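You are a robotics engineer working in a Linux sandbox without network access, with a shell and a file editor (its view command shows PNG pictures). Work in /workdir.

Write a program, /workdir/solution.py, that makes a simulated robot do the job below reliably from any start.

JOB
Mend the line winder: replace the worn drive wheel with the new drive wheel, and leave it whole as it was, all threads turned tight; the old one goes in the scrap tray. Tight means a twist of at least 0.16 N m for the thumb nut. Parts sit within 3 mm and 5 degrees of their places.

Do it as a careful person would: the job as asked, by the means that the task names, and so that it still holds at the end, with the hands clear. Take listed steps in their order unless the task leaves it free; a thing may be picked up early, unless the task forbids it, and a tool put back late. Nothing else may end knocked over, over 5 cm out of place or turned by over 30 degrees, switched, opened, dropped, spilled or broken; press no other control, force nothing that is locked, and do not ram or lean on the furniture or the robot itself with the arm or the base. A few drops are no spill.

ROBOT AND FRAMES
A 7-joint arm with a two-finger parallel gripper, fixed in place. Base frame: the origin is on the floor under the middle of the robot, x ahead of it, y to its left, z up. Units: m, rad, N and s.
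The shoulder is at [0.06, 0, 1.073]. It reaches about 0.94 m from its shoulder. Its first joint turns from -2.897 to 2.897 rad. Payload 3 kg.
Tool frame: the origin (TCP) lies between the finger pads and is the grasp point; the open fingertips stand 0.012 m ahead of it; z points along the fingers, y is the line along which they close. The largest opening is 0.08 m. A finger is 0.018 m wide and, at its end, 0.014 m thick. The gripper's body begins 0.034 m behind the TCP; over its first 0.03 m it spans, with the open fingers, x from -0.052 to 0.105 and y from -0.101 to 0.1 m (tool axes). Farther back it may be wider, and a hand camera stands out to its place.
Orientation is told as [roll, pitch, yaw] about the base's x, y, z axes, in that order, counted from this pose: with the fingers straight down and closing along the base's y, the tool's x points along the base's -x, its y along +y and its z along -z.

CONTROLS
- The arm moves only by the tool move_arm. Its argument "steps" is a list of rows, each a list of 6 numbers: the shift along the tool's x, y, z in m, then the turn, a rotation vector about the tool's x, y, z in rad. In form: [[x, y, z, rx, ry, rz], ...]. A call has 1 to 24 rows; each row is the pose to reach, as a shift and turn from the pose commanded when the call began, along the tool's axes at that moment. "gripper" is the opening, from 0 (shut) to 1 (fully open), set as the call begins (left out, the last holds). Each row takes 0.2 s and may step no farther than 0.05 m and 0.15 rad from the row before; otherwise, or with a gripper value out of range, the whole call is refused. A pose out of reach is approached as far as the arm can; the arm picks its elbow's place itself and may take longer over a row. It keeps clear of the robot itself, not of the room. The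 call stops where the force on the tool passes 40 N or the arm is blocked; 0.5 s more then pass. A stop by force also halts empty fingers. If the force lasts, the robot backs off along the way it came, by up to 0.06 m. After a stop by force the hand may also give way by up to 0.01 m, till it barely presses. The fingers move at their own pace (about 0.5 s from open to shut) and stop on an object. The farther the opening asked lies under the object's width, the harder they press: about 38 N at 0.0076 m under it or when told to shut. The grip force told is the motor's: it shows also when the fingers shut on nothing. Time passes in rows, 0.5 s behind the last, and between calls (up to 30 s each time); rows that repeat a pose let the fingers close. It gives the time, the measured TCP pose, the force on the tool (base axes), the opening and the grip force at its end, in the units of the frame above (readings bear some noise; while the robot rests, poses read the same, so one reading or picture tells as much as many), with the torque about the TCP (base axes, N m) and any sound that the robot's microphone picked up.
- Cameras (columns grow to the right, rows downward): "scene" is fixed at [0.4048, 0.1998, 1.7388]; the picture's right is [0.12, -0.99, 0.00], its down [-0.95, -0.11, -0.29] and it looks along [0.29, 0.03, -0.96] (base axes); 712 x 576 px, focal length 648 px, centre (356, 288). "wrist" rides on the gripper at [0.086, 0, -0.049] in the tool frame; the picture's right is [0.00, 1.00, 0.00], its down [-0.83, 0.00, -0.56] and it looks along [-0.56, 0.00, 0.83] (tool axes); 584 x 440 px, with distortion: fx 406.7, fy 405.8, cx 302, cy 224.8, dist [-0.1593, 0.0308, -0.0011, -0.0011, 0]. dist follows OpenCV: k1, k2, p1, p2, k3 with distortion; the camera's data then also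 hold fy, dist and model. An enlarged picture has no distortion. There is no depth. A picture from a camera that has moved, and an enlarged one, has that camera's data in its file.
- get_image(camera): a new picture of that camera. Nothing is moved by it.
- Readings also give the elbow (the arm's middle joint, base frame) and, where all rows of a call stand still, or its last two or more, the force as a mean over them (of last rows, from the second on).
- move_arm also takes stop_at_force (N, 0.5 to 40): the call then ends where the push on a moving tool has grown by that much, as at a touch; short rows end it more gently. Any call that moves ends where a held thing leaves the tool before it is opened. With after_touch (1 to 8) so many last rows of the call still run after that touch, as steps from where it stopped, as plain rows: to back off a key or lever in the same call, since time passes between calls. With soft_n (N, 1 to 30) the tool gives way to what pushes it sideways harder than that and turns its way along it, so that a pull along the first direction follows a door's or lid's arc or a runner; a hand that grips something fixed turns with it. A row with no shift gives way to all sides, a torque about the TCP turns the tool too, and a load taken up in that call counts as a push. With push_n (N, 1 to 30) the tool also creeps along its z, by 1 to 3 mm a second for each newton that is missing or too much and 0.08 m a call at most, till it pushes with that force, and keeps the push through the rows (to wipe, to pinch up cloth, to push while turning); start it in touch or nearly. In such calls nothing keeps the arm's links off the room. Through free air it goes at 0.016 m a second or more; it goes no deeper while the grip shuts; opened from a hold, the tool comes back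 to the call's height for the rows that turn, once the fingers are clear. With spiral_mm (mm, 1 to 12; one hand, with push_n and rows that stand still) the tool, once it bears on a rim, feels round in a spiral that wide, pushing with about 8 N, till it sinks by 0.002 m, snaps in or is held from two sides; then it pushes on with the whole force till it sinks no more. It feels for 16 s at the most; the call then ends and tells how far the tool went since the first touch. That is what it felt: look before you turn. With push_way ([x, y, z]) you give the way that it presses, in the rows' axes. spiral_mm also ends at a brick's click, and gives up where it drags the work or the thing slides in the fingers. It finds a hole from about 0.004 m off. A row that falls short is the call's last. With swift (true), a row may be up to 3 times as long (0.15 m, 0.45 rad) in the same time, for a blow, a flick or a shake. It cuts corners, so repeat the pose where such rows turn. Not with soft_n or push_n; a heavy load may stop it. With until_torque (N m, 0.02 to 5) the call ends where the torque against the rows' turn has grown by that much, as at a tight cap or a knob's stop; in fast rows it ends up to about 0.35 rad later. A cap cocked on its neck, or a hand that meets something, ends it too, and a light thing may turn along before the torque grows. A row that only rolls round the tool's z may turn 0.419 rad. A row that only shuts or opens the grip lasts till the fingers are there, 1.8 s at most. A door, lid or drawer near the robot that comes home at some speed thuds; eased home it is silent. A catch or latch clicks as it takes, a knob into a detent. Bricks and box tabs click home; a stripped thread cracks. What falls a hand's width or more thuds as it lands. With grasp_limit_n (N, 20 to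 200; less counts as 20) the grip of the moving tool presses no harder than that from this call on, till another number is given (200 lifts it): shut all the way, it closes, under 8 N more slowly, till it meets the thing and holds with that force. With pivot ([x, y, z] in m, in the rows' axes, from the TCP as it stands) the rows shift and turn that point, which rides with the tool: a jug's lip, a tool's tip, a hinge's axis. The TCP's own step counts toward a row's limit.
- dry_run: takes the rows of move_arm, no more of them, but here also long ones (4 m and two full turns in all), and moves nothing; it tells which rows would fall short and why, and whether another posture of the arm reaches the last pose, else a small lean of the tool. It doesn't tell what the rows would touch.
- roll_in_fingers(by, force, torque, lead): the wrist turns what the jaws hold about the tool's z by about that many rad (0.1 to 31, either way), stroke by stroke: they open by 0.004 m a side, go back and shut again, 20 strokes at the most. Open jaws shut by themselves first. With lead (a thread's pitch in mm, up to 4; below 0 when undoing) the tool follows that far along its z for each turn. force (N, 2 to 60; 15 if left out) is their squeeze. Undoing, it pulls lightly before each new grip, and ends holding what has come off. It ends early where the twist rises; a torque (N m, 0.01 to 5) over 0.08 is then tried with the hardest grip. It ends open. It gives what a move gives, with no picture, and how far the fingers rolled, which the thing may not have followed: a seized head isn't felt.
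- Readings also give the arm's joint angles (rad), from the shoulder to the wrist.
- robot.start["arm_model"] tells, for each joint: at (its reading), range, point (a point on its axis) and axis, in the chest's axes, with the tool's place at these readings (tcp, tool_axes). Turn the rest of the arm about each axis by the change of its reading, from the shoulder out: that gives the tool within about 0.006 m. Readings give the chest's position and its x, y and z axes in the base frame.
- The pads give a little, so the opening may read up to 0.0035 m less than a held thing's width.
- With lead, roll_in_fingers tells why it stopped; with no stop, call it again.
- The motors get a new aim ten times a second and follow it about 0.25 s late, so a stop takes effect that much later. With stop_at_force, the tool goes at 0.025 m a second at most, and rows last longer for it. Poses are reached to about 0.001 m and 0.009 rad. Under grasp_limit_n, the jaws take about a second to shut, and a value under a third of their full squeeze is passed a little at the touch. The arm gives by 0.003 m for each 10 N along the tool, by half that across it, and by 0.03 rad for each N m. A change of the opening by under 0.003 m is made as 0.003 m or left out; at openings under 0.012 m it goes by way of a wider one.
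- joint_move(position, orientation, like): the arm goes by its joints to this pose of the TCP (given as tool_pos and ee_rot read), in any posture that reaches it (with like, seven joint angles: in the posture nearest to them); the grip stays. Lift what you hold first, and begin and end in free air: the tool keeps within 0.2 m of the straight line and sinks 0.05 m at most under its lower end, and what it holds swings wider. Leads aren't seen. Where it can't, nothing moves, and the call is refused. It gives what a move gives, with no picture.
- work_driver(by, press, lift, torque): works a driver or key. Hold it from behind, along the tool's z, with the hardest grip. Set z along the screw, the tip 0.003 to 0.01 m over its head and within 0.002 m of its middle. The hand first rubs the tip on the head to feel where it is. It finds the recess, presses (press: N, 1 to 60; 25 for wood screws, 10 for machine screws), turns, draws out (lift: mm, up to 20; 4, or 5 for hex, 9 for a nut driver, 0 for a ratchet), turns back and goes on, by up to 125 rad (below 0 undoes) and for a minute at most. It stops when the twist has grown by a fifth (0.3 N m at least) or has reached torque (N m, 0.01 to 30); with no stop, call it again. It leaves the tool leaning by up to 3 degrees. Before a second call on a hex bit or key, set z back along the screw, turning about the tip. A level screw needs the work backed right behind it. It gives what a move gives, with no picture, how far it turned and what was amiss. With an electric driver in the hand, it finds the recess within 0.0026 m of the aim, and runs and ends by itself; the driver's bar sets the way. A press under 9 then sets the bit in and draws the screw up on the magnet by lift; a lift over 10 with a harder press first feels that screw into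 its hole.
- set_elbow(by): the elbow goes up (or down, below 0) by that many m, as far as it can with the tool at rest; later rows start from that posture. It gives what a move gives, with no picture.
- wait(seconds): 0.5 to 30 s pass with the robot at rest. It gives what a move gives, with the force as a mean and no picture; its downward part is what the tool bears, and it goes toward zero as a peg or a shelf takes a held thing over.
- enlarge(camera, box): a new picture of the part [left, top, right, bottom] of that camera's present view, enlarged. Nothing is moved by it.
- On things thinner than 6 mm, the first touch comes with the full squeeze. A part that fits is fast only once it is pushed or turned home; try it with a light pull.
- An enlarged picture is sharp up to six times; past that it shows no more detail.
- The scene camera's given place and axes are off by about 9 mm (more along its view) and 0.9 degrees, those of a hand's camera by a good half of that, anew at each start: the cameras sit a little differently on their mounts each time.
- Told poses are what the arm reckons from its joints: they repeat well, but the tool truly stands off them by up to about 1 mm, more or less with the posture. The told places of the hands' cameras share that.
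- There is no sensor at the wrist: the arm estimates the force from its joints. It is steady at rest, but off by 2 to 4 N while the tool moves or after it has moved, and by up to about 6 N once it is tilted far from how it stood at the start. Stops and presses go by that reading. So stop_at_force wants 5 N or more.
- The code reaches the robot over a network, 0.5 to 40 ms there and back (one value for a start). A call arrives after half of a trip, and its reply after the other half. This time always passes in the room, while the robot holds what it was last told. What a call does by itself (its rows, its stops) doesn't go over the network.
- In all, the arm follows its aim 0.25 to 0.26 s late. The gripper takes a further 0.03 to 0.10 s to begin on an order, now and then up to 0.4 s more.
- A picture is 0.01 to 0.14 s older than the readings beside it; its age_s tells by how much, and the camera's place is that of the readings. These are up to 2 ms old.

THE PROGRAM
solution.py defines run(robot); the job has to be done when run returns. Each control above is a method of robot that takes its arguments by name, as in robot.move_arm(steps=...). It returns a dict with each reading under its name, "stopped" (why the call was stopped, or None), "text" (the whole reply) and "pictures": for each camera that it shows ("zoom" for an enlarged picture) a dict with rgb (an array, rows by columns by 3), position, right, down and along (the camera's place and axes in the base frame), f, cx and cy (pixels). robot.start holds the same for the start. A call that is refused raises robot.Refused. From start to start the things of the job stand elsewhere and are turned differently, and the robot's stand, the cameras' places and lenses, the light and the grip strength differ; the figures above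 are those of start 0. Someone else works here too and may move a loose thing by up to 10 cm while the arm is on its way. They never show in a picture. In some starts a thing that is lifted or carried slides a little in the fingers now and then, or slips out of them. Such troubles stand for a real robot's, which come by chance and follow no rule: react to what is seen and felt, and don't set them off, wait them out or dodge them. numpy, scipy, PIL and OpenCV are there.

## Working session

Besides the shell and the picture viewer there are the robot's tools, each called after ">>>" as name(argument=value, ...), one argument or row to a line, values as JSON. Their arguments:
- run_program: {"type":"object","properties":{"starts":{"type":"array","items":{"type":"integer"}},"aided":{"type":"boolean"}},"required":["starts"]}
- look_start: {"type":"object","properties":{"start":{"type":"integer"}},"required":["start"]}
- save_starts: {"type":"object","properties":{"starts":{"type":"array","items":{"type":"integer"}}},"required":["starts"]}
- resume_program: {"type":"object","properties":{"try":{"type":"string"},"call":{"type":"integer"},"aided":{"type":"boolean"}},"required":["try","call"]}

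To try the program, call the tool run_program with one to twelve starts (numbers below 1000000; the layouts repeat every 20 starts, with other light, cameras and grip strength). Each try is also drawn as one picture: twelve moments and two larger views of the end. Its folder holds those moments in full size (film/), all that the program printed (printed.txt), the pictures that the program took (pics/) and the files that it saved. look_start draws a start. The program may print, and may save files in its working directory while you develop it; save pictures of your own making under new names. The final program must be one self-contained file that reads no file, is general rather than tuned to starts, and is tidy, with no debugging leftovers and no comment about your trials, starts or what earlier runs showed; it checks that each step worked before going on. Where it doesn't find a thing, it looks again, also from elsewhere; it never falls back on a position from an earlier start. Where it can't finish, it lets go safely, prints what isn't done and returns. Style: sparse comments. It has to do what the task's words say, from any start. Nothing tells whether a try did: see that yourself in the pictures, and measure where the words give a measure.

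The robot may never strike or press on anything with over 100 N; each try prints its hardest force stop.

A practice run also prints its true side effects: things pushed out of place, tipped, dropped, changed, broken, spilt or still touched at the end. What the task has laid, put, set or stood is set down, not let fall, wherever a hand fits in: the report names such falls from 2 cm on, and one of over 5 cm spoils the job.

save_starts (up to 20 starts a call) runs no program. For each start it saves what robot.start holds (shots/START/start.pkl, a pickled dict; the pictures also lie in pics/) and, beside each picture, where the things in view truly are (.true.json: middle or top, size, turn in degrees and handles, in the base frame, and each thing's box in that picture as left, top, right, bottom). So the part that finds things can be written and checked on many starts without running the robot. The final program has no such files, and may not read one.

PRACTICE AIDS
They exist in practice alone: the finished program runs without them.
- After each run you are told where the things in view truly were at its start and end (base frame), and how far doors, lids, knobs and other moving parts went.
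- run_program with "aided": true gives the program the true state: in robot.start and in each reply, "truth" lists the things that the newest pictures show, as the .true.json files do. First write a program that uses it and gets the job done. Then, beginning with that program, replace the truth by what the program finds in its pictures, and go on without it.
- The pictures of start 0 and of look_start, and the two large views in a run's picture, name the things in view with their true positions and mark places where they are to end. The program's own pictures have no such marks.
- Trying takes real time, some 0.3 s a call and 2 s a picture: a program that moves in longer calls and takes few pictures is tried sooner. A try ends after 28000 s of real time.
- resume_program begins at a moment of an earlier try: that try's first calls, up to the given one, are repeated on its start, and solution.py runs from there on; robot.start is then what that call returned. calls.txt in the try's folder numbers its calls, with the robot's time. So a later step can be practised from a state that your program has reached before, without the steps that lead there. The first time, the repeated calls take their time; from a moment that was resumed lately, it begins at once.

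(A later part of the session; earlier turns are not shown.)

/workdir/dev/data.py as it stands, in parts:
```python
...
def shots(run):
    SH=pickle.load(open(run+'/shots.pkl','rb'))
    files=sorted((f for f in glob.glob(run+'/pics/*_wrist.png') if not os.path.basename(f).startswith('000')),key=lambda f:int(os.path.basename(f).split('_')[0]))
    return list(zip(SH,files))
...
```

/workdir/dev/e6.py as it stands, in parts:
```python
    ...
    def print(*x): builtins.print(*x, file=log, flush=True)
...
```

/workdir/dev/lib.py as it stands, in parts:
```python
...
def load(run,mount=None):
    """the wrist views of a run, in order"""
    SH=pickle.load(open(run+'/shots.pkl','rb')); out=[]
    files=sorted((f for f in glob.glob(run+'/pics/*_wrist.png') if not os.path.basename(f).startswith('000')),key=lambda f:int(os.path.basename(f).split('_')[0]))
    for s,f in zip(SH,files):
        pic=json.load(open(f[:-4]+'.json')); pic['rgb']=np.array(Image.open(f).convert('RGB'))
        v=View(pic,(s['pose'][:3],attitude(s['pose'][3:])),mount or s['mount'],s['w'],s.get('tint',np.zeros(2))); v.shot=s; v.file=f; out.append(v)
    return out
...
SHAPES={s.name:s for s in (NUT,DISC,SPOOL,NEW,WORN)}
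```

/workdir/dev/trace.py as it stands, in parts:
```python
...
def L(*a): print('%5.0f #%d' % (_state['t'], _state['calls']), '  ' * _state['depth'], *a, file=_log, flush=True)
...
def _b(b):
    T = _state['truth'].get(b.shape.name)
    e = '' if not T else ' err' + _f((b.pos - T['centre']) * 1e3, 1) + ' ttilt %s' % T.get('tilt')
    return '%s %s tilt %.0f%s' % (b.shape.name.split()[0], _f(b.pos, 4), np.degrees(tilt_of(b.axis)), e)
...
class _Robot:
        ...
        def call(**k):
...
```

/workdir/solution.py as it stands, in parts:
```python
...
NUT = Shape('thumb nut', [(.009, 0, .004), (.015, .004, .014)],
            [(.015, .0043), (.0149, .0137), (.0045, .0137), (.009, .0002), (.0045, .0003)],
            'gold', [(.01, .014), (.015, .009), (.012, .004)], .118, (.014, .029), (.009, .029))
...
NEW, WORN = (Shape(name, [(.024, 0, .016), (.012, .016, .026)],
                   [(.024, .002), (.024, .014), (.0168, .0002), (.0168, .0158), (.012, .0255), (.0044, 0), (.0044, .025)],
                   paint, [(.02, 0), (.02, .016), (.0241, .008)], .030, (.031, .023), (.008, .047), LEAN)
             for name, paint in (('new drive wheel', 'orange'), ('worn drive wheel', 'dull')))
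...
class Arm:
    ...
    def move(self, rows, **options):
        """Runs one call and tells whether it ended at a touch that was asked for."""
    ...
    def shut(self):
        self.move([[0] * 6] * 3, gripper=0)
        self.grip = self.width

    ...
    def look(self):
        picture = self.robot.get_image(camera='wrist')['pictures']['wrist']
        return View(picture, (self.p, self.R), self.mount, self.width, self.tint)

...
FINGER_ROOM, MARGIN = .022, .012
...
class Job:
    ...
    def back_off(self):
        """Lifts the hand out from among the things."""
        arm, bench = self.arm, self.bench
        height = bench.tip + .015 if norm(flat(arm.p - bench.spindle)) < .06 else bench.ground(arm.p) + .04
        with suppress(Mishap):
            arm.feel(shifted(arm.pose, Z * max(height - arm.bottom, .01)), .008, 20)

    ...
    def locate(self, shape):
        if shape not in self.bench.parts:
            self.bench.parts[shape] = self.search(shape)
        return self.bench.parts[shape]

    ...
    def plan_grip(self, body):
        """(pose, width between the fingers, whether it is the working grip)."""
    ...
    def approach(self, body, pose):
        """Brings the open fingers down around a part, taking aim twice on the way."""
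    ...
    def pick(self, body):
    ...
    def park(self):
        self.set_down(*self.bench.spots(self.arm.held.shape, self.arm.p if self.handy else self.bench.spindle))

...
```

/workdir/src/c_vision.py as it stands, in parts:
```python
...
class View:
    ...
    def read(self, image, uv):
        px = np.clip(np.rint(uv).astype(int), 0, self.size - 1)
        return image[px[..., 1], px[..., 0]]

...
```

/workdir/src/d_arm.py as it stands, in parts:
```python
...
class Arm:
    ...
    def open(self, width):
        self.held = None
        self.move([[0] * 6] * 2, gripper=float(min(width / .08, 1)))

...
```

>>> run_program(
  starts=[120,137,138,139,127,128,129,130,131,132,134,135],
  aided=true,
)

```text
start 120: the program ran to its end; ended at 702 s after 247 calls; force stops 0; side effects: none; picture: runs/014_start120/film.png
truly, at the start (base frame, m): new drive wheel middle [0.895, 0.111, 0.753], turned -135.0 degrees; wound spool middle [0.739, 0.301, 0.821], turned -45.0 degrees; clamp disc middle [0.739, 0.301, 0.852], turned -45.0 degrees; thumb nut middle [0.739, 0.301, 0.865], turned -45.0 degrees; worn drive wheel middle [0.739, 0.301, 0.783], turned -45.0 degrees; scrap top [0.502, 0.495, 0.744], turned -45.0 degrees
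truly, at the end (base frame, m): new drive wheel middle [0.739, 0.301, 0.783], turned 22.0 degrees; wound spool middle [0.739, 0.301, 0.821], turned 30.0 degrees; clamp disc middle [0.739, 0.3, 0.852], turned -127.0 degrees; thumb nut middle [0.739, 0.301, 0.865], turned -30.0 degrees; worn drive wheel middle [0.502, 0.495, 0.757], turned -25.0 degrees; scrap top [0.502, 0.495, 0.744], turned -45.0 degrees; leaflet middle [0.877, 0.602, 0.873], turned -35.0 degrees; scrap tray middle [0.502, 0.495, 0.752], turned -45.0 degrees
truly, parts that move: brown mailer left inner wall turns from 90 (shut) to 0 (open) degrees: -0 at the start, -0 to -0 on the way, -0 at the end; brown mailer left wall top turns from 90 (shut) to 0 (open) degrees: -0 at the start, -0 to -0 on the way, -0 at the end; brown mailer left outer wall turns from 90 (shut) to 0 (open) degrees: -0 at the start, -0 to -0 on the way, -0 at the end; brown mailer left back ear turns from 90 (shut) to 0 (open) degrees: 0 at the start, 0 to 0 on the way, 0 at the end; brown mailer left front ear turns from 90 (shut) to 0 (open) degrees: -0 at the start, -0 to -0 on the way, -0 at the end
The line winder is mended.

start 137: the program ran to its end; ended at 701 s after 250 calls; force stops 0; side effects: none; picture: runs/014_start137/film.png
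truly, at the start (base frame, m): new drive wheel middle [0.684, 0.12, 0.753], turned 175.0 degrees; wound spool middle [0.704, 0.265, 0.821], turned -45.0 degrees; clamp disc middle [0.704, 0.265, 0.852], turned -45.0 degrees; thumb nut middle [0.704, 0.265, 0.865], turned -45.0 degrees; worn drive wheel middle [0.704, 0.265, 0.783], turned -45.0 degrees; scrap top [0.467, 0.46, 0.744], turned -45.0 degrees; scrap tray middle [0.467, 0.46, 0.752], turned -45.0 degrees
truly, at the end (base frame, m): new drive wheel middle [0.703, 0.265, 0.783], turned 169.0 degrees; wound spool middle [0.704, 0.265, 0.821], turned -6.0 degrees; clamp disc middle [0.704, 0.265, 0.852], turned -45.0 degrees; thumb nut middle [0.704, 0.265, 0.865], turned -26.0 degrees; worn drive wheel middle [0.468, 0.462, 0.757], turned -40.0 degrees; scrap top [0.467, 0.46, 0.744], turned -45.0 degrees; leaflet middle [0.806, 0.471, 0.873], turned -33.0 degrees; scrap tray middle [0.467, 0.46, 0.752], turned -45.0 degrees
truly, parts that move: brown mailer left inner wall turns from 90 (shut) to 0 (open) degrees: -0 at the start, -0 to -0 on the way, -0 at the end; brown mailer left wall top turns from 90 (shut) to 0 (open) degrees: -0 at the start, -0 to -0 on the way, -0 at the end; brown mailer left outer wall turns from 90 (shut) to 0 (open) degrees: -0 at the start, -0 to -0 on the way, -0 at the end; brown mailer left back ear turns from 90 (shut) to 0 (open) degrees: 0 at the start, 0 to 0 on the way, 0 at the end; brown mailer left lid wing turns from 90 (shut) to 0 (open) degrees: 0 at the start, 0 to 0 on the way, 0 at the end
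The line winder is mended.

start 138: the program ran to its end; ended at 811 s after 288 calls; force stops 0; side effects: none; picture: runs/014_start138/film.png
truly, at the start (base frame, m): new drive wheel middle [0.664, -0.01, 0.753], turned 140.0 degrees; wound spool middle [0.704, 0.124, 0.821], turned -45.0 degrees; clamp disc middle [0.704, 0.124, 0.852], turned -45.0 degrees; thumb nut middle [0.704, 0.124, 0.865], turned -45.0 degrees; worn drive wheel middle [0.704, 0.124, 0.783], turned -45.0 degrees; scrap top [0.467, 0.318, 0.744], turned -45.0 degrees; scrap tray middle [0.467, 0.318, 0.752], turned -45.0 degrees
truly, at the end (base frame, m): new drive wheel middle [0.704, 0.124, 0.783], turned 138.0 degrees; wound spool middle [0.704, 0.124, 0.821], turned -5.0 degrees; clamp disc middle [0.704, 0.124, 0.852], turned -45.0 degrees; thumb nut middle [0.704, 0.124, 0.865], turned 152.0 degrees; worn drive wheel middle [0.466, 0.318, 0.757], turned -46.0 degrees; scrap top [0.467, 0.318, 0.744], turned -45.0 degrees; leaflet middle [0.773, 0.37, 0.873], turned -49.0 degrees; scrap tray middle [0.467, 0.318, 0.752], turned -45.0 degrees
truly, parts that move: brown mailer left inner wall turns from 90 (shut) to 0 (open) degrees: -0 at the start, -0 to -0 on the way, -0 at the end
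Trying again: the thumb nut slipped from the fingers.
Trying again: the wound spool is not where it was.
The line winder is mended.

start 139: the program ran to its end; ended at 720 s after 248 calls; force stops 0; side effects: none; picture: runs/014_start139/film.png
truly, at the start (base frame, m): new drive wheel middle [0.907, 0.148, 0.753], turned 155.0 degrees; wound spool middle [0.81, 0.23, 0.821], turned -45.0 degrees; clamp disc middle [0.81, 0.23, 0.852], turned -45.0 degrees; thumb nut middle [0.81, 0.23, 0.865], turned -45.0 degrees; worn drive wheel middle [0.81, 0.23, 0.783], turned -45.0 degrees; scrap top [0.573, 0.424, 0.744], turned -45.0 degrees; scrap tray middle [0.573, 0.424, 0.752], turned -45.0 degrees
truly, at the end (base frame, m): new drive wheel middle [0.81, 0.229, 0.783], turned -143.0 degrees; wound spool middle [0.81, 0.23, 0.821], turned 111.0 degrees; clamp disc middle [0.809, 0.229, 0.852], turned 117.0 degrees; thumb nut middle [0.81, 0.23, 0.865], turned 176.0 degrees; worn drive wheel middle [0.572, 0.424, 0.757], turned -13.0 degrees; leaflet middle [0.992, 0.496, 0.873], turned -46.0 degrees; scrap tray middle [0.573, 0.424, 0.752], turned -45.0 degrees
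The line winder is mended.

start 127: the program ran to its end; ended at 749 s after 251 calls; force stops 0; side effects: none; picture: runs/014_start127/film.png
truly, at the start (base frame, m): new drive wheel middle [0.925, 0.076, 0.753], turned 43.0 degrees; wound spool middle [0.774, 0.194, 0.821], turned -45.0 degrees; clamp disc middle [0.774, 0.194, 0.852], turned -45.0 degrees; thumb nut middle [0.774, 0.194, 0.865], turned -45.0 degrees; worn drive wheel middle [0.774, 0.194, 0.783], turned -45.0 degrees; scrap top [0.537, 0.389, 0.744], turned -45.0 degrees; scrap tray middle [0.537, 0.389, 0.752], turned -45.0 degrees
truly, at the end (base frame, m): new drive wheel middle [0.774, 0.194, 0.783], turned 169.0 degrees; wound spool middle [0.774, 0.194, 0.821], turned -3.0 degrees; clamp disc middle [0.774, 0.195, 0.852], turned -130.0 degrees; thumb nut middle [0.774, 0.194, 0.865], turned -70.0 degrees; worn drive wheel middle [0.538, 0.389, 0.757], turned -28.0 degrees; scrap top [0.537, 0.389, 0.744], turned -45.0 degrees; leaflet middle [0.988, 0.448, 0.873], turned -30.0 degrees; scrap tray middle [0.537, 0.389, 0.752], turned -45.0 degrees
The line winder is mended.

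start 128: the program ran to its end; ended at 716 s after 287 calls; force stops 0; side effects: none; picture: runs/014_start128/film.png
truly, at the start (base frame, m): new drive wheel middle [0.805, 0.077, 0.753], turned -48.0 degrees; wound spool middle [0.668, 0.23, 0.821], turned -45.0 degrees; clamp disc middle [0.668, 0.23, 0.852], turned -45.0 degrees; thumb nut middle [0.668, 0.23, 0.865], turned -45.0 degrees; worn drive wheel middle [0.668, 0.23, 0.783], turned -45.0 degrees; scrap top [0.431, 0.424, 0.744], turned -45.0 degrees; scrap tray middle [0.431, 0.424, 0.752], turned -45.0 degrees
truly, at the end (base frame, m): new drive wheel middle [0.668, 0.229, 0.783], turned -15.0 degrees; wound spool middle [0.668, 0.229, 0.821], turned 104.0 degrees; clamp disc middle [0.669, 0.229, 0.852], turned -58.0 degrees; thumb nut middle [0.668, 0.23, 0.865], turned 125.0 degrees; worn drive wheel middle [0.431, 0.425, 0.757], turned -45.0 degrees; leaflet middle [0.876, 0.445, 0.873], turned -32.0 degrees; scrap tray middle [0.431, 0.424, 0.752], turned -45.0 degrees
truly, parts that move: brown mailer left inner wall turns from 90 (shut) to 0 (open) degrees: -0 at the start, -0 to -0 on the way, -0 at the end; brown mailer left wall top turns from 90 (shut) to 0 (open) degrees: -0 at the start, -0 to -0 on the way, -0 at the end; brown mailer left outer wall turns from 90 (shut) to 0 (open) degrees: -0 at the start, -0 to -0 on the way, -0 at the end; brown mailer left back ear turns from 90 (shut) to 0 (open) degrees: 0 at the start, 0 to 0 on the way, 0 at the end; brown mailer left front ear turns from 90 (shut) to 0 (open) degrees: -0 at the start, -0 to -0 on the way, -0 at the end; brown mailer left lid wing turns from 90 (shut) to 0 (open) degrees: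 0 at the start, 0 to 0 on the way, 0 at the end
Trying again: the thumb nut is not where it was.
Trying again: the thumb nut slipped from the fingers.
The line winder is mended.

start 129: the program ran to its end; ended at 671 s after 242 calls; force stops 0; side effects: none; picture: runs/014_start129/film.png
truly, at the start (base frame, m): new drive wheel middle [0.706, 0.045, 0.753], turned 13.0 degrees; wound spool middle [0.704, 0.194, 0.821], turned -45.0 degrees; clamp disc middle [0.704, 0.194, 0.852], turned -45.0 degrees; thumb nut middle [0.704, 0.194, 0.865], turned -45.0 degrees; worn drive wheel middle [0.704, 0.194, 0.783], turned -45.0 degrees; scrap top [0.467, 0.389, 0.744], turned -45.0 degrees; scrap tray middle [0.467, 0.389, 0.752], turned -45.0 degrees
truly, at the end (base frame, m): new drive wheel middle [0.703, 0.194, 0.783], turned 23.0 degrees; wound spool middle [0.704, 0.194, 0.821], turned -28.0 degrees; clamp disc middle [0.704, 0.194, 0.852], turned -7.0 degrees; thumb nut middle [0.704, 0.194, 0.865], turned -54.0 degrees; worn drive wheel middle [0.467, 0.389, 0.757], turned -48.0 degrees; scrap top [0.467, 0.389, 0.744], turned -45.0 degrees; leaflet middle [0.913, 0.471, 0.873], turned -37.0 degrees; scrap tray middle [0.467, 0.389, 0.752], turned -45.0 degrees
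truly, parts that move: brown mailer left inner wall turns from 90 (shut) to 0 (open) degrees: -0 at the start, -0 to -0 on the way, -0 at the end; brown mailer left wall top turns from 90 (shut) to 0 (open) degrees: -0 at the start, -0 to -0 on the way, -0 at the end; brown mailer left outer wall turns from 90 (shut) to 0 (open) degrees: -0 at the start, -0 to -0 on the way, -0 at the end; brown mailer left back ear turns from 90 (shut) to 0 (open) degrees: 0 at the start, 0 to 0 on the way, 0 at the end; brown mailer left lid wing turns from 90 (shut) to 0 (open) degrees: 0 at the start, 0 to 0 on the way, 0 at the end
The line winder is mended.

start 130: the program ran to its end; ended at 694 s after 265 calls; force stops 0; side effects: none; picture: runs/014_start130/film.png
truly, at the start (base frame, m): new drive wheel middle [0.806, 0.105, 0.753], turned 119.0 degrees; wound spool middle [0.633, 0.194, 0.821], turned -45.0 degrees; clamp disc middle [0.633, 0.194, 0.852], turned -45.0 degrees; thumb nut middle [0.633, 0.194, 0.865], turned -45.0 degrees; worn drive wheel middle [0.633, 0.194, 0.783], turned -45.0 degrees; scrap top [0.396, 0.389, 0.744], turned -45.0 degrees; scrap tray middle [0.396, 0.389, 0.752], turned -45.0 degrees
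truly, at the end (base frame, m): new drive wheel middle [0.633, 0.194, 0.783], turned 152.0 degrees; wound spool middle [0.633, 0.194, 0.821], turned -70.0 degrees; clamp disc middle [0.633, 0.195, 0.852], turned -57.0 degrees; thumb nut middle [0.633, 0.194, 0.865], turned -21.0 degrees; worn drive wheel middle [0.396, 0.389, 0.757], turned -55.0 degrees; scrap top [0.396, 0.389, 0.744], turned -45.0 degrees; leaflet middle [0.724, 0.539, 0.873], turned -30.0 degrees; scrap tray middle [0.396, 0.389, 0.752], turned -45.0 degrees
truly, parts that move: brown mailer left inner wall turns from 90 (shut) to 0 (open) degrees: -0 at the start, -0 to -0 on the way, -0 at the end; brown mailer left wall top turns from 90 (shut) to 0 (open) degrees: -0 at the start, -0 to -0 on the way, -0 at the end; brown mailer left back ear turns from 90 (shut) to 0 (open) degrees: 0 at the start, 0 to 0 on the way, 0 at the end; brown mailer left outer wall turns from 90 (shut) to 0 (open) degrees: -0 at the start, -0 to -0 on the way, -0 at the end; brown mailer left lid wing turns from 90 (shut) to 0 (open) degrees: 0 at the start, 0 to 0 on the way, 0 at the end
Trying again: the thumb nut is not where it was.
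The line winder is mended.

start 131: the program ran to its end; ended at 701 s after 245 calls; force stops 0; side effects: none; picture: runs/014_start131/film.png
truly, at the start (base frame, m): new drive wheel middle [0.856, 0.107, 0.753], turned 142.0 degrees; wound spool middle [0.739, 0.23, 0.821], turned -45.0 degrees; clamp disc middle [0.739, 0.23, 0.852], turned -45.0 degrees; thumb nut middle [0.739, 0.23, 0.865], turned -45.0 degrees; worn drive wheel middle [0.739, 0.23, 0.783], turned -45.0 degrees; scrap top [0.502, 0.424, 0.744], turned -45.0 degrees
truly, at the end (base frame, m): new drive wheel middle [0.739, 0.229, 0.783], turned 180.0 degrees; wound spool middle [0.739, 0.229, 0.821], turned 104.0 degrees; clamp disc middle [0.739, 0.23, 0.852], turned -45.0 degrees; thumb nut middle [0.739, 0.23, 0.865], turned 50.0 degrees; worn drive wheel middle [0.501, 0.423, 0.757], turned -33.0 degrees; scrap top [0.502, 0.424, 0.744], turned -45.0 degrees; leaflet middle [0.788, 0.499, 0.873], turned -46.0 degrees; scrap tray middle [0.502, 0.424, 0.752], turned -45.0 degrees
truly, parts that move: brown mailer left inner wall turns from 90 (shut) to 0 (open) degrees: -0 at the start, -0 to -0 on the way, -0 at the end
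The line winder is mended.

start 132: the program ran to its end; ended at 687 s after 244 calls; force stops 0; side effects: none; picture: runs/014_start132/film.png
truly, at the start (base frame, m): new drive wheel middle [0.687, 0.102, 0.753], turned -167.0 degrees; wound spool middle [0.739, 0.23, 0.821], turned -45.0 degrees; clamp disc middle [0.739, 0.23, 0.852], turned -45.0 degrees; thumb nut middle [0.739, 0.23, 0.865], turned -45.0 degrees; worn drive wheel middle [0.739, 0.23, 0.783], turned -45.0 degrees; scrap top [0.502, 0.424, 0.744], turned -45.0 degrees
truly, at the end (base frame, m): new drive wheel middle [0.739, 0.23, 0.783], turned 178.0 degrees; wound spool middle [0.738, 0.23, 0.821], turned -15.0 degrees; clamp disc middle [0.739, 0.23, 0.852], turned -25.0 degrees; thumb nut middle [0.739, 0.23, 0.865], turned -62.0 degrees; worn drive wheel middle [0.502, 0.426, 0.757], turned -35.0 degrees; scrap top [0.502, 0.424, 0.744], turned -45.0 degrees; leaflet middle [0.838, 0.572, 0.873], turned -64.0 degrees; scrap tray middle [0.502, 0.424, 0.752], turned -45.0 degrees
truly, parts that move: brown mailer left inner wall turns from 90 (shut) to 0 (open) degrees: -0 at the start, -0 to -0 on the way, -0 at the end; brown mailer left wall top turns from 90 (shut) to 0 (open) degrees: -0 at the start, -0 to -0 on the way, -0 at the end; brown mailer left outer wall turns from 90 (shut) to 0 (open) degrees: -0 at the start, -0 to -0 on the way, -0 at the end; brown mailer left back ear turns from 90 (shut) to 0 (open) degrees: 0 at the start, 0 to 0 on the way, 0 at the end; brown mailer left front ear turns from 90 (shut) to 0 (open) degrees: -0 at the start, -0 to -0 on the way, -0 at the end
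The line winder is mended.

start 134: the program ran to its end; ended at 685 s after 247 calls; force stops 0; side effects: none; picture: runs/014_start134/film.png
truly, at the start (base frame, m): new drive wheel middle [0.776, 0.028, 0.753], turned 34.0 degrees; wound spool middle [0.704, 0.194, 0.821], turned -45.0 degrees; clamp disc middle [0.704, 0.194, 0.852], turned -45.0 degrees; thumb nut middle [0.704, 0.194, 0.865], turned -45.0 degrees; worn drive wheel middle [0.704, 0.194, 0.783], turned -45.0 degrees; scrap top [0.467, 0.389, 0.744], turned -45.0 degrees; scrap tray middle [0.467, 0.389, 0.752], turned -45.0 degrees
truly, at the end (base frame, m): new drive wheel middle [0.704, 0.195, 0.783], turned 59.0 degrees; wound spool middle [0.703, 0.195, 0.821], turned 13.0 degrees; clamp disc middle [0.704, 0.195, 0.852], turned -58.0 degrees; thumb nut middle [0.704, 0.194, 0.865], turned 143.0 degrees; worn drive wheel middle [0.467, 0.389, 0.757], turned -47.0 degrees; scrap top [0.467, 0.389, 0.744], turned -45.0 degrees; leaflet middle [0.807, 0.412, 0.873], turned -29.0 degrees; scrap tray middle [0.467, 0.389, 0.752], turned -45.0 degrees
truly, parts that move: brown mailer left inner wall turns from 90 (shut) to 0 (open) degrees: -0 at the start, -0 to -0 on the way, -0 at the end; brown mailer left wall top turns from 90 (shut) to 0 (open) degrees: -0 at the start, -0 to -0 on the way, -0 at the end; brown mailer left outer wall turns from 90 (shut) to 0 (open) degrees: -0 at the start, -0 to -0 on the way, -0 at the end; brown mailer left front ear turns from 90 (shut) to 0 (open) degrees: -0 at the start, -0 to -0 on the way, -0 at the end; brown mailer left back ear turns from 90 (shut) to 0 (open) degrees: 0 at the start, 0 to 0 on the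 way, 0 at the end
The line winder is mended.

start 135: the program ran to its end; ended at 780 s after 293 calls; force stops 0; side effects: none; picture: runs/014_start135/film.png
truly, at the start (base frame, m): new drive wheel middle [0.751, -0.02, 0.753], turned 119.0 degrees; wound spool middle [0.81, 0.088, 0.821], turned -45.0 degrees; clamp disc middle [0.81, 0.088, 0.852], turned -45.0 degrees; thumb nut middle [0.81, 0.088, 0.865], turned -45.0 degrees; worn drive wheel middle [0.81, 0.088, 0.783], turned -45.0 degrees; scrap top [0.573, 0.283, 0.744], turned -45.0 degrees
truly, at the end (base frame, m): new drive wheel middle [0.809, 0.089, 0.783], turned 122.0 degrees; wound spool middle [0.81, 0.089, 0.821], turned 6.0 degrees; clamp disc middle [0.81, 0.088, 0.852], turned -70.0 degrees; thumb nut middle [0.81, 0.088, 0.865], turned -85.0 degrees; worn drive wheel middle [0.572, 0.283, 0.757], turned -12.0 degrees; scrap top [0.573, 0.283, 0.744], turned -45.0 degrees; leaflet middle [0.865, 0.343, 0.873], turned -53.0 degrees; scrap tray middle [0.573, 0.283, 0.752], turned -45.0 degrees
Trying again: the thumb nut is not where it was.
Trying again: the thumb nut slipped from the fingers.
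The line winder is mended.
```

```bash
cd /workdir; for s in 138 128 135; do echo "== $s"; dev/lg 014_start$s 0 9999 175 | grep -B7 -A10 "left the tool" | grep -v "match ->"; done; for r in runs/014*; do grep -A14 " fasten" $r/log.txt | grep roll_in | sed 's/.*F \[/F [/' | cut -c1-200; done
```

```text
== 138
  121 #33    ! roll_in_fingers [0.7039, 0.1226, 0.8759] [0.012, -0.002, -2.217] F [2.9, 0.6, 0.9] w 0.0458 ['fingers rolled: -15.708', 'strokes: 6']
  197 #36    ! roll_in_fingers [0.7035, 0.1224, 0.8788] [0.016, -0.005, -2.393] F [3.1, -0.1, -0.5] w 0.0447 ['fingers rolled: -15.533', 'strokes: 6']
  258 #39    ! roll_in_fingers [0.7032, 0.1227, 0.887] [0.002, 0.007, -2.222] F [3.2, 0.9, -1.1] w 0.0286 ['fingers rolled: -12.741', 'strokes: 5', 'it has come off its thread
  260 #41  pick RAISED Slipped the thumb nut slipped from the fingers
  260 #41  back_off
  261 #42    ! move_arm [0.7033, 0.123, 0.905] [0.002, 0.007, -2.224] F [2.7, -0.3, -0.7] w 0.0 ['stopped in row 1: the held thing left the tool
  261 #42  search thumb nut
  265 #45    candidates -> ((0.7851, thumb [0.7044 0.1224 0.8742] tilt 0 err[0.4 -1.6 1.2] tt 0), (0.5348, thumb [0.6519 0.1577 0.8010] tilt 77 err[-52.1 33.7 -72.0] tt 0), (0
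  265 #45    examine thumb [0.7044 0.1224 0.8742] tilt 0 err[0.4 -1.6 1.2] tt 0
  271 #51    examine -> (0.7983, thumb [0.7042 0.1228 0.8734] tilt 2 err[0.2 -1.2 0.4] tt 0)
  271 #51  search -> thumb [0.7042 0.1228 0.8734] tilt 2 err[0.2 -1.2 0.4] tt 0
  271 #51  pick thumb [0.7042 0.1228 0.8734] tilt 2 err[0.2 -1.2 0.4] tt 0
  271 #52    plan_grip -> ([0.704 0.123 0.880 0.916 0.002 0.030], 0.0290, True)
== 128
  493 #220  pick thumb [0.7068 0.1255 0.7473] tilt 0 err[-0.2 0.5 0.3] tt 0
  493 #221    plan_grip -> ([0.707 0.126 0.754 -0.524 0.000 0.000], 0.0290, True)
  508 #234  fasten
  508 #234    thread_on
  509 #236      ! move_arm [0.7059, 0.1259, 0.8574] [-0.002, -0.003, -0.525] F [0.3, 0.9, -1.3] w 0.0 ['stopped in row 5: the held thing left the tool
  509 #236    thread_on RAISED Slipped the thumb nut slipped from the fingers
  509 #236  fasten RAISED Slipped the thumb nut slipped from the fingers
  509 #236  back_off
  510 #237  search thumb nut
  513 #240    candidates -> ((0.9562, thumb [0.7074 0.1248 0.7461] tilt 5 err[0.4 -0.2 -0.9] tt 0), (0.9556, thumb [0.7074 0.1248 0.7462] tilt 5 err[0.4 -0.2 -0.8] tt 0), (0.9
  513 #240    examine thumb [0.7074 0.1248 0.7461] tilt 5 err[0.4 -0.2 -0.9] tt 0
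  520 #246    examine -> (0.8049, thumb [0.7067 0.1254 0.7473] tilt 0 err[-0.3 0.4 0.3] tt 0)
  520 #246  search -> thumb [0.7067 0.1254 0.7473] tilt 0 err[-0.3 0.4 0.3] tt 0
  520 #246  pick thumb [0.7067 0.1254 0.7473] tilt 0 err[-0.3 0.4 0.3] tt 0
== 135
  548 #225  pick thumb [0.8241 -0.0922 0.7470] tilt 0 err[0.1 0.8 -0.0] tt 0
  548 #226    plan_grip -> ([0.824 -0.092 0.754 2.094 0.000 0.000], 0.0290, True)
  562 #239  fasten
  562 #239    thread_on
  564 #241      ! move_arm [0.8246, -0.0928, 0.8346] [0.002, 0.004, 2.098] F [-1.2, -1.3, 0.9] w 0.0 ['stopped in row 4: the held thing left the tool
  564 #241    thread_on RAISED Slipped the thumb nut slipped from the fingers
  564 #241  fasten RAISED Slipped the thumb nut slipped from the fingers
  564 #241  back_off
  565 #242  search thumb nut
  568 #245    candidates -> ((0.8393, thumb [0.8163 -0.0996 0.7469] tilt 1 err[-0.7 0.4 -0.1] tt 0), (0.8378, thumb [0.8163 -0.0996 0.7471] tilt 1 err[-0.7 0.4 0.1] tt 0), (0.
  568 #245    examine thumb [0.8163 -0.0996 0.7469] tilt 1 err[-0.7 0.4 -0.1] tt 0
  573 #251    examine -> (0.8200, thumb [0.8168 -0.0992 0.7470] tilt 0 err[-0.2 0.8 -0.0] tt 0)
  573 #251  search -> thumb [0.8168 -0.0992 0.7470] tilt 0 err[-0.2 0.8 -0.0] tt 0
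  573 #251  pick thumb [0.8168 -0.0992 0.7470] tilt 0 err[-0.2 0.8 -0.0] tt 0
F [0.5, -0.6, -1.2] T [0.03, -0.08, 0.04] w 0.0458 ['fingers rolled: 18.5', 'strokes: 7']
F [0.6, 0.0, -0.4] T [-0.05, 0.02, -0.03] w 0.0446 ['fingers rolled: 15.708', 'strokes: 6']
F [-0.4, -0.2, -1.4] T [0.12, -0.1, 0.14] w 0.0448 ['fingers rolled: 3.473', 'strokes: 4', 'stopped: the twist at the wrist rose to the torque asked for']
F [1.8, 1.4, 0.6] T [-0.23, 0.16, 0.06] w 0.0453 ['fingers rolled: 18.5', 'strokes: 7']
F [1.5, 0.9, 0.1] T [-0.1, 0.12, -0.07] w 0.0457 ['fingers rolled: 15.708', 'strokes: 6']
F [1.7, 1.3, 0.3] T [-0.22, 0.16, -0.04] w 0.0447 ['fingers rolled: 3.473', 'strokes: 4', 'stopped: the twist at the wrist rose to the torque asked for']
F [0.3, -0.2, 0.2] T [0.06, 0.12, 0.19] w 0.0449 ['fingers rolled: 18.675', 'strokes: 7']
F [0.6, 0.5, 0.2] T [0.05, 0.1, 0.26] w 0.0446 ['fingers rolled: 15.708', 'strokes: 6']
F [-1.1, -0.5, 0.4] T [0.11, -0.08, 0.21] w 0.0446 ['fingers rolled: 2.356', 'strokes: 3', 'stopped: the twist at the wrist rose to the torque asked for']
F [-1.8, 1.1, -1.2] T [-0.27, -0.2, 0.09] w 0.0448 ['fingers rolled: 18.675', 'strokes: 7']
F [-2.3, 0.4, -0.1] T [-0.12, -0.32, 0.03] w 0.0448 ['fingers rolled: 15.708', 'strokes: 6']
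F [-2.0, 0.6, 1.2] T [-0.3, -0.24, 0.09] w 0.0448 ['fingers rolled: 2.356', 'strokes: 3', 'stopped: the twist at the wrist rose to the torque asked for']
F [-0.3, -1.1, 0.8] T [0.16, -0.18, 0.03] w 0.0454 ['fingers rolled: 18.675', 'strokes: 7']
F [-0.7, -0.2, 0.9] T [-0.05, -0.1, -0.09] w 0.0451 ['fingers rolled: 15.708', 'strokes: 6']
F [-0.2, 0.4, 0.9] T [-0.06, -0.12, -0.1] w 0.0457 ['fingers rolled: 2.356', 'strokes: 3', 'stopped: the twist at the wrist rose to the torque asked for']
F [0.2, -0.2, 0.0] T [-0.23, 0.24, 0.29] w 0.0458 ['fingers rolled: 18.5', 'strokes: 7']
F [0.1, -0.4, -0.3] T [-0.26, 0.16, 0.12] w 0.0449 ['fingers rolled: 15.708', 'strokes: 6']
F [-0.8, 0.3, 0.1] T [-0.18, -0.12, 0.05] w 0.0449 ['fingers rolled: 3.211', 'strokes: 4', 'stopped: the twist at the wrist rose to the torque asked for']
F [-1.1, 0.4, 0.2] T [0.07, -0.03, 0.06] w 0.0447 ['fingers rolled: 18.5', 'strokes: 7']
F [-0.5, 0.9, 1.3] T [0.13, -0.09, 0.1] w 0.0447 ['fingers rolled: 15.708', 'strokes: 6']
F [-1.0, 1.6, 1.6] T [-0.16, -0.03, 0.04] w 0.0447 ['fingers rolled: 3.211', 'strokes: 4', 'stopped: the twist at the wrist rose to the torque asked for']
F [-1.4, -0.8, -1.1] T [0.05, -0.22, -0.17] w 0.0459 ['fingers rolled: 18.675', 'strokes: 7']
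F [-1.0, 1.3, -0.7] T [-0.15, -0.23, -0.37] w 0.0448 ['fingers rolled: 15.708', 'strokes: 6']
F [1.0, -1.1, -1.9] T [0.17, -0.06, -0.08] w 0.0448 ['fingers rolled: 3.334', 'strokes: 4', 'stopped: the twist at the wrist rose to the torque asked for']
F [0.6, -1.1, 1.1] T [-0.02, -0.04, 0.1] w 0.0455 ['fingers rolled: 18.326', 'strokes: 7']
F [-0.1, -1.7, 0.2] T [-0.05, -0.13, 0.1] w 0.0455 ['fingers rolled: 15.708', 'strokes: 6']
F [-1.0, -1.0, 1.1] T [-0.05, -0.12, 0.15] w 0.0458 ['fingers rolled: 3.648', 'strokes: 4', 'stopped: the twist at the wrist rose to the torque asked for']
F [-0.3, 0.7, -0.7] T [-0.07, 0.01, -0.06] w 0.0457 ['fingers rolled: 18.675', 'strokes: 7']
F [0.8, 1.3, 1.0] T [-0.21, 0.19, -0.15] w 0.0446 ['fingers rolled: 15.708', 'strokes: 6']
F [-0.5, 0.4, -0.4] T [-0.04, 0.02, -0.2] w 0.0448 ['fingers rolled: 3.229', 'strokes: 4', 'stopped: the twist at the wrist rose to the torque asked for']
F [1.7, 0.8, 0.8] T [-0.26, 0.21, 0.1] w 0.0447 ['fingers rolled: 18.85', 'strokes: 7']
F [3.2, -0.2, 0.8] T [-0.28, 0.2, -0.02] w 0.0447 ['fingers rolled: 15.708', 'strokes: 6']
F [3.3, 1.2, 0.4] T [-0.33, 0.25, 0.07] w 0.0447 ['fingers rolled: 2.356', 'strokes: 3', 'stopped: the twist at the wrist rose to the torque asked for']
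F [0.6, 0.5, -0.8] T [-0.19, -0.01, -0.05] w 0.0448 ['fingers rolled: 18.326', 'strokes: 7']
F [0.7, 2.0, -1.4] T [-0.2, 0.1, 0.0] w 0.0448 ['fingers rolled: 15.708', 'strokes: 6']
F [0.6, 1.7, -3.5] T [-0.29, 0.21, -0.05] w 0.0448 ['fingers rolled: 3.648', 'strokes: 4', 'stopped: the twist at the wrist rose to the torque asked for']
```

```bash
cd /workdir; grep -h -i "slip" runs/00[5-9]*/printed.txt runs/01[0-4]*/printed.txt | cut -c1-90 | sort | uniq -c | sort -rn | head; grep -l "left the tool" runs/00[5-9]*/*.txt | head -20; python - <<'E'
import pickle,glob,numpy as np
exec(open('dev/lib.py').read())
for r in sorted(glob.glob('runs/01[24]_*')):
    out=[]
    for h in pickle.load(open(r+'/shots.pkl','rb')):
        if h['held'] and h['held'][0] in h['truth']:
            s=SHAPES[h['held'][0]]; t=h['truth'][s.name]; d=np.array(t['centre'])-h['pose'][:3]
            nominal=s.height/2-s.hold[0]-(.0015 if s.lean else 0)
            if abs(d[2]-nominal)>.003 or t.get('tilt',0)>3: out.append('%s#%d dz%.1f tilt%s'%(s.name[:4],h['call'],1e3*(d[2]-nominal),t.get('tilt')))
    print(r[5:],out)
E
```

```text
      5 Trying again: the thumb nut slipped from the fingers.
      1 The worn drive wheel slipped from the fingers.
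runs/006_start0/log.txt
runs/009_start0/log.txt
012_start101 []
012_start102 ['woun#139 dz3.4 tilt0', 'woun#147 dz3.7 tilt1', 'woun#231 dz3.0 tilt0', 'woun#234 dz3.5 tilt1', 'woun#243 dz3.6 tilt1', 'thum#402 dz-1.2 tilt4', 'thum#460 dz-3.8 tilt0', 'thum#464 dz-3.1 tilt1', 'thum#471 dz-3.2 tilt0', 'thum#517 dz-3.6 tilt1', 'thum#521 dz-3.8 tilt1', 'thum#530 dz-3.7 tilt0', 'thum#630 dz-9.1 tilt1', 'thum#634 dz-8.4 tilt1', 'thum#643 dz-8.7 tilt0', 'thum#746 dz-3.0 tilt0']
012_start103 []
012_start104 ['woun#92 dz-2.4 tilt5', 'worn#111 dz-3.6 tilt1', 'worn#117 dz-3.4 tilt0']
012_start105 ['thum#45 dz-0.8 tilt4']
012_start106 []
012_start13 ['new #141 dz15.8 tilt0', 'new #147 dz15.7 tilt1']
012_start16 ['thum#39 dz-5.7 tilt3', 'thum#46 dz-6.2 tilt1', 'thum#263 dz-1.0 tilt17', 'thum#278 dz-0.8 tilt16']
014_start120 []
014_start127 ['thum#50 dz-3.5 tilt0', 'new #144 dz-3.5 tilt0']
014_start128 []
014_start129 []
014_start130 []
014_start131 []
014_start132 []
014_start134 []
014_start135 ['clam#197 dz-5.3 tilt1']
014_start137 []
014_start138 ['woun#208 dz-3.0 tilt4']
014_start139 ['new #141 dz-3.5 tilt1', 'woun#165 dz-2.3 tilt6', 'woun#168 dz-1.7 tilt6']
```

```bash
cd /workdir; cat > dev/flip.py <<'E'

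def _invert(self, shape):
    for n in range(5):
        try:
            if self.arm.held: self.park()
            body = self.locate(shape)
            L('INVERT', _b(body))
            if body.axis[2] < -.9: self.bench.parts.pop(shape); self.last_seen[shape] = body.pos; return
            body = self.bench.parts[shape] = body.reversed
            self.pick(body); self.park(); self.bench.parts.pop(shape, None)
        except Mishap as e:
            L('invert mishap', e); self.bench.parts.pop(shape, None); self.back_off()
def _torque(self):
    arm, bench = self.arm, self.bench
    pose, w, _ = self.plan_grip(bench.parts[NUT]); arm.open(w + FINGER_ROOM)
    self.approach(bench.parts[NUT], pose); arm.shut(); arm.call(self.robot.wait, seconds=1)
    t0 = arm.reply['ft_torque'][2]; y0 = arm.pose[3]; out = []
    for k in range(26):
        arm.move([[0, 0, 0, 0, 0, .012]] * 4)
        arm.look(); T = _state['truth'].get('thumb nut', {})
        out.append('%.3f:%.2f:%s' % (y0 - arm.pose[3], arm.reply['ft_torque'][2] - t0, T.get('yaw')))
        if abs(arm.reply['ft_torque'][2] - t0) > .9: break
    L('TORQUE grip', arm.reply['grasp_force'], ' '.join(out)); arm.open(w + FINGER_ROOM)
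def _steps(self):
    return [('s', self.survey, ()), ('n', self.bring, (NUT, self.park, self.parked)),
            ('i', _invert, (self, NUT)), ('n2', self.bring, (NUT, self.park, self.parked)),
            ('i2', _invert, (self, NEW)), ('w', self.bring, (NEW, self.park, self.parked)),
            ('f', self.bring, (NUT, self.fasten, lambda nut: self.tight)), ('t', _torque, (self,))]
Job.steps = _steps
E
cat src/*.py dev/trace.py dev/flip.py > solution.py
```

```text
(no output)
```

>>> run_program(
  starts=[140,141,142,143,144,145],
  aided=true,
)

```text
start 140: the program ran to its end; ended at 815 s after 389 calls; force stops 0; side effects: none; picture: runs/015_start140/film.png
truly, at the start (base frame, m): new drive wheel middle [0.895, 0.111, 0.753], turned -135.0 degrees; wound spool middle [0.739, 0.301, 0.821], turned -45.0 degrees; clamp disc middle [0.739, 0.301, 0.852], turned -45.0 degrees; thumb nut middle [0.739, 0.301, 0.865], turned -45.0 degrees; worn drive wheel middle [0.739, 0.301, 0.783], turned -45.0 degrees; scrap top [0.502, 0.495, 0.744], turned -45.0 degrees
truly, at the end (base frame, m): new drive wheel middle [0.497, 0.385, 0.753], turned 131.0 degrees; wound spool middle [0.739, 0.301, 0.821], turned -45.0 degrees; clamp disc middle [0.739, 0.301, 0.852], turned -45.0 degrees; thumb nut middle [0.782, 0.213, 0.747], turned 55.0 degrees; worn drive wheel middle [0.739, 0.301, 0.783], turned -45.0 degrees; scrap top [0.503, 0.502, 0.744], turned -45.0 degrees; scrap tray middle [0.503, 0.502, 0.752], turned -45.0 degrees; leaflet middle [0.877, 0.602, 0.873], turned -35.0 degrees
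truly, parts that move: brown mailer left inner wall turns from 90 (shut) to 0 (open) degrees: -0 at the start, -0 to -0 on the way, -0 at the end; brown mailer left lid wing turns from 90 (shut) to 0 (open) degrees: 0 at the start, 0 to 0 on the way, 0 at the end; brown mailer left wall top turns from 90 (shut) to 0 (open) degrees: -0 at the start, -0 to -0 on the way, -0 at the end; brown mailer left outer wall turns from 90 (shut) to 0 (open) degrees: -0 at the start, -0 to -0 on the way, -0 at the end; brown mailer left back ear turns from 90 (shut) to 0 (open) degrees: 0 at the start, 0 to 0 on the way, 0 at the end; brown mailer left front ear turns from 90 (shut) to 0 (open) degrees: -0 at the start, -0 to -0 on the way, -0 at the end
Trying again: the thumb nut is not where it was.
Trying again: something is in the way.
Trying again: something is in the way.
Trying again: something is in the way.
Trying again: something is in the way.
Trying again: something is in the way.
Trying again: something is in the way.
Trying again: something is in the way.
Trying again: something is in the way.
Trying again: something is in the way.
Trying again: something is in the way.
Trying again: something is in the way.
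Trying again: something is in the way.
Giving up: the new drive wheel could not be put in its place. Not done: w, f, t.

start 141: the program ran to its end; ended at 748 s after 400 calls; force stops 0; side effects: none; picture: runs/015_start141/film.png
truly, at the start (base frame, m): new drive wheel middle [0.825, 0.054, 0.753], turned 24.0 degrees; wound spool middle [0.704, 0.265, 0.821], turned -45.0 degrees; clamp disc middle [0.704, 0.265, 0.852], turned -45.0 degrees; thumb nut middle [0.704, 0.265, 0.865], turned -45.0 degrees; worn drive wheel middle [0.704, 0.265, 0.783], turned -45.0 degrees; scrap top [0.467, 0.46, 0.744], turned -45.0 degrees; scrap tray middle [0.467, 0.46, 0.752], turned -45.0 degrees
truly, at the end (base frame, m): new drive wheel middle [0.773, 0.012, 0.753], turned -94.0 degrees; clamp disc middle [0.704, 0.265, 0.852], turned -45.0 degrees; thumb nut middle [0.76, 0.193, 0.747], turned 80.0 degrees; card of kite line middle [0.955, -0.071, 0.748], turned 41.0 degrees; roll of tail ribbon middle [1.05, 0.018, 0.749], turned -45.0 degrees; brown mailer left inner wall middle [1.037, -0.142, 0.741], turned to -0.0 degrees (shut 90.0, open 0.0); leaflet middle [0.799, 0.429, 0.873], turned -44.0 degrees
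truly, parts that move: brown mailer left inner wall turns from 90 (shut) to 0 (open) degrees: -0 at the start, -0 to -0 on the way, -0 at the end; brown mailer left wall top turns from 90 (shut) to 0 (open) degrees: -0 at the start, -0 to -0 on the way, -0 at the end; brown mailer left outer wall turns from 90 (shut) to 0 (open) degrees: -0 at the start, -0 to -0 on the way, -0 at the end; brown mailer left front ear turns from 90 (shut) to 0 (open) degrees: -0 at the start, -0 to -0 on the way, -0 at the end; brown mailer left back ear turns from 90 (shut) to 0 (open) degrees: 0 at the start, 0 to 0 on the way, 0 at the end; brown mailer left lid wing turns from 90 (shut) to 0 (open) degrees: 0 at the start, 0 to 0 on the way, 0 at the end
Trying again: something is in the way.
Trying again: something is in the way.
Trying again: something is in the way.
Trying again: the arm fell short.
Trying again: something is in the way.
Trying again: the arm fell short.
Trying again: something is in the way.
Trying again: something is in the way.
Trying again: something is in the way.
Trying again: something is in the way.
Trying again: something is in the way.
Trying again: something is in the way.
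Giving up: the new drive wheel could not be put in its place. Not done: w, f, t.

start 142: the program ran to its end; ended at 504 s after 213 calls; force stops 0; side effects: none; picture: runs/015_start142/film.png
truly, at the start (base frame, m): new drive wheel middle [0.876, 0.099, 0.753], turned 3.0 degrees; wound spool middle [0.81, 0.23, 0.821], turned -45.0 degrees; clamp disc middle [0.81, 0.23, 0.852], turned -45.0 degrees; thumb nut middle [0.81, 0.23, 0.865], turned -45.0 degrees; worn drive wheel middle [0.81, 0.23, 0.783], turned -45.0 degrees; scrap top [0.573, 0.424, 0.744], turned -45.0 degrees; scrap tray middle [0.573, 0.424, 0.752], turned -45.0 degrees
truly, at the end (base frame, m): new drive wheel middle [0.876, 0.099, 0.753], turned 3.0 degrees; wound spool middle [0.81, 0.23, 0.821], turned -45.0 degrees; clamp disc middle [0.81, 0.23, 0.852], turned -45.0 degrees; thumb nut middle [0.724, 0.102, 0.755], turned 30.0 degrees; worn drive wheel middle [0.81, 0.23, 0.783], turned -45.0 degrees; scrap top [0.573, 0.424, 0.744], turned -45.0 degrees
truly, parts that move: brown mailer left inner wall turns from 90 (shut) to 0 (open) degrees: -0 at the start, -0 to -0 on the way, -0 at the end
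Giving up: the thumb nut was not found. Not done: i, n2, i2, w, f, t.

start 143: the program ran to its end; ended at 565 s after 257 calls; force stops 0; side effects: none; picture: runs/015_start143/film.png
truly, at the start (base frame, m): new drive wheel middle [0.477, 0.551, 0.753], turned -114.0 degrees; wound spool middle [0.315, 0.583, 0.821], turned -45.0 degrees; clamp disc middle [0.315, 0.583, 0.852], turned -45.0 degrees; thumb nut middle [0.315, 0.583, 0.865], turned -45.0 degrees; worn drive wheel middle [0.315, 0.583, 0.783], turned -45.0 degrees; scrap top [0.078, 0.778, 0.744], turned -45.0 degrees
truly, at the end (base frame, m): new drive wheel middle [0.477, 0.551, 0.753], turned -114.0 degrees; wound spool middle [0.315, 0.583, 0.821], turned -45.0 degrees; clamp disc middle [0.315, 0.583, 0.852], turned -45.0 degrees; thumb nut middle [0.331, 0.476, 0.755], turned 99.0 degrees; worn drive wheel middle [0.315, 0.583, 0.783], turned -45.0 degrees; scrap top [0.078, 0.778, 0.744], turned -45.0 degrees; leaflet middle [0.35, 0.854, 0.873], turned -39.0 degrees; scrap tray middle [0.078, 0.778, 0.752], turned -45.0 degrees
Trying again: the thumb nut lies where the hand cannot take it.
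Trying again: the thumb nut lies where the hand cannot take it.
Trying again: the thumb nut lies where the hand cannot take it.
Trying again: the thumb nut lies where the hand cannot take it.
Trying again: the thumb nut lies where the hand cannot take it.
Trying again: the thumb nut lies where the hand cannot take it.
Trying again: the thumb nut lies where the hand cannot take it.
Trying again: the thumb nut lies where the hand cannot take it.
Trying again: the thumb nut lies where the hand cannot take it.
Trying again: the thumb nut lies where the hand cannot take it.
Trying again: the thumb nut lies where the hand cannot take it.
Giving up: the thumb nut could not be put in its place. Not done: n2, i2, w, f, t.

start 144: the program ran to its end; ended at 980 s after 412 calls; force stops 0; side effects: none; picture: runs/015_start144/film.png
truly, at the start (base frame, m): new drive wheel middle [0.739, -0.014, 0.753], turned 135.0 degrees; wound spool middle [0.704, 0.124, 0.821], turned -45.0 degrees; clamp disc middle [0.704, 0.124, 0.852], turned -45.0 degrees; thumb nut middle [0.704, 0.124, 0.865], turned -45.0 degrees; worn drive wheel middle [0.704, 0.124, 0.783], turned -45.0 degrees; scrap top [0.467, 0.318, 0.744], turned -45.0 degrees
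truly, at the end (base frame, m): new drive wheel middle [0.74, -0.015, 0.753], turned 135.0 degrees; wound spool middle [0.704, 0.124, 0.821], turned -45.0 degrees; clamp disc middle [0.704, 0.124, 0.852], turned -45.0 degrees; thumb nut middle [0.704, 0.124, 0.865], turned -52.0 degrees; worn drive wheel middle [0.704, 0.124, 0.783], turned -45.0 degrees; scrap top [0.467, 0.318, 0.744], turned -45.0 degrees; leaflet middle [0.849, 0.362, 0.873], turned -42.0 degrees; scrap tray middle [0.467, 0.318, 0.752], turned -45.0 degrees
truly, parts that move: brown mailer left inner wall turns from 90 (shut) to 0 (open) degrees: -0 at the start, -0 to -0 on the way, -0 at the end; brown mailer left wall top turns from 90 (shut) to 0 (open) degrees: -0 at the start, -0 to -0 on the way, -0 at the end; brown mailer left outer wall turns from 90 (shut) to 0 (open) degrees: -0 at the start, -0 to -0 on the way, -0 at the end; brown mailer left front ear turns from 90 (shut) to 0 (open) degrees: -0 at the start, -0 to -0 on the way, -0 at the end
Trying again: the thumb nut slipped from the fingers.
The line winder is mended.

start 145: the program ran to its end; ended at 672 s after 310 calls; force stops 0; side effects: none; picture: runs/015_start145/film.png
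truly, at the start (base frame, m): new drive wheel middle [0.757, 0.164, 0.753], turned -57.0 degrees; wound spool middle [0.668, 0.23, 0.821], turned -45.0 degrees; clamp disc middle [0.668, 0.23, 0.852], turned -45.0 degrees; thumb nut middle [0.668, 0.23, 0.865], turned -45.0 degrees; worn drive wheel middle [0.668, 0.23, 0.783], turned -45.0 degrees; scrap top [0.431, 0.424, 0.744], turned -45.0 degrees; scrap tray middle [0.431, 0.424, 0.752], turned -45.0 degrees
truly, at the end (base frame, m): new drive wheel middle [0.757, 0.164, 0.753], turned -57.0 degrees; wound spool middle [0.668, 0.23, 0.821], turned -45.0 degrees; clamp disc middle [0.668, 0.23, 0.852], turned -45.0 degrees; thumb nut middle [0.643, 0.111, 0.755], turned 70.0 degrees; worn drive wheel middle [0.668, 0.23, 0.783], turned -45.0 degrees; scrap top [0.431, 0.424, 0.744], turned -45.0 degrees; leaflet middle [0.886, 0.408, 0.873], turned -60.0 degrees; scrap tray middle [0.431, 0.424, 0.752], turned -45.0 degrees; roll of tail ribbon middle [1.015, -0.018, 0.749], turned -45.0 degrees
truly, parts that move: brown mailer left inner wall turns from 90 (shut) to 0 (open) degrees: -0 at the start, -0 to -0 on the way, -0 at the end
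Trying again: the thumb nut slipped from the fingers.
Trying again: the thumb nut slipped from the fingers.
Trying again: the thumb nut lies where the hand cannot take it.
Trying again: the thumb nut lies where the hand cannot take it.
Trying again: the thumb nut lies where the hand cannot take it.
Trying again: the thumb nut lies where the hand cannot take it.
Trying again: the thumb nut lies where the hand cannot take it.
Trying again: the thumb nut lies where the hand cannot take it.
Trying again: the thumb nut lies where the hand cannot take it.
Trying again: the thumb nut lies where the hand cannot take it.
Giving up: the thumb nut could not be put in its place. Not done: n2, i2, w, f, t.
```

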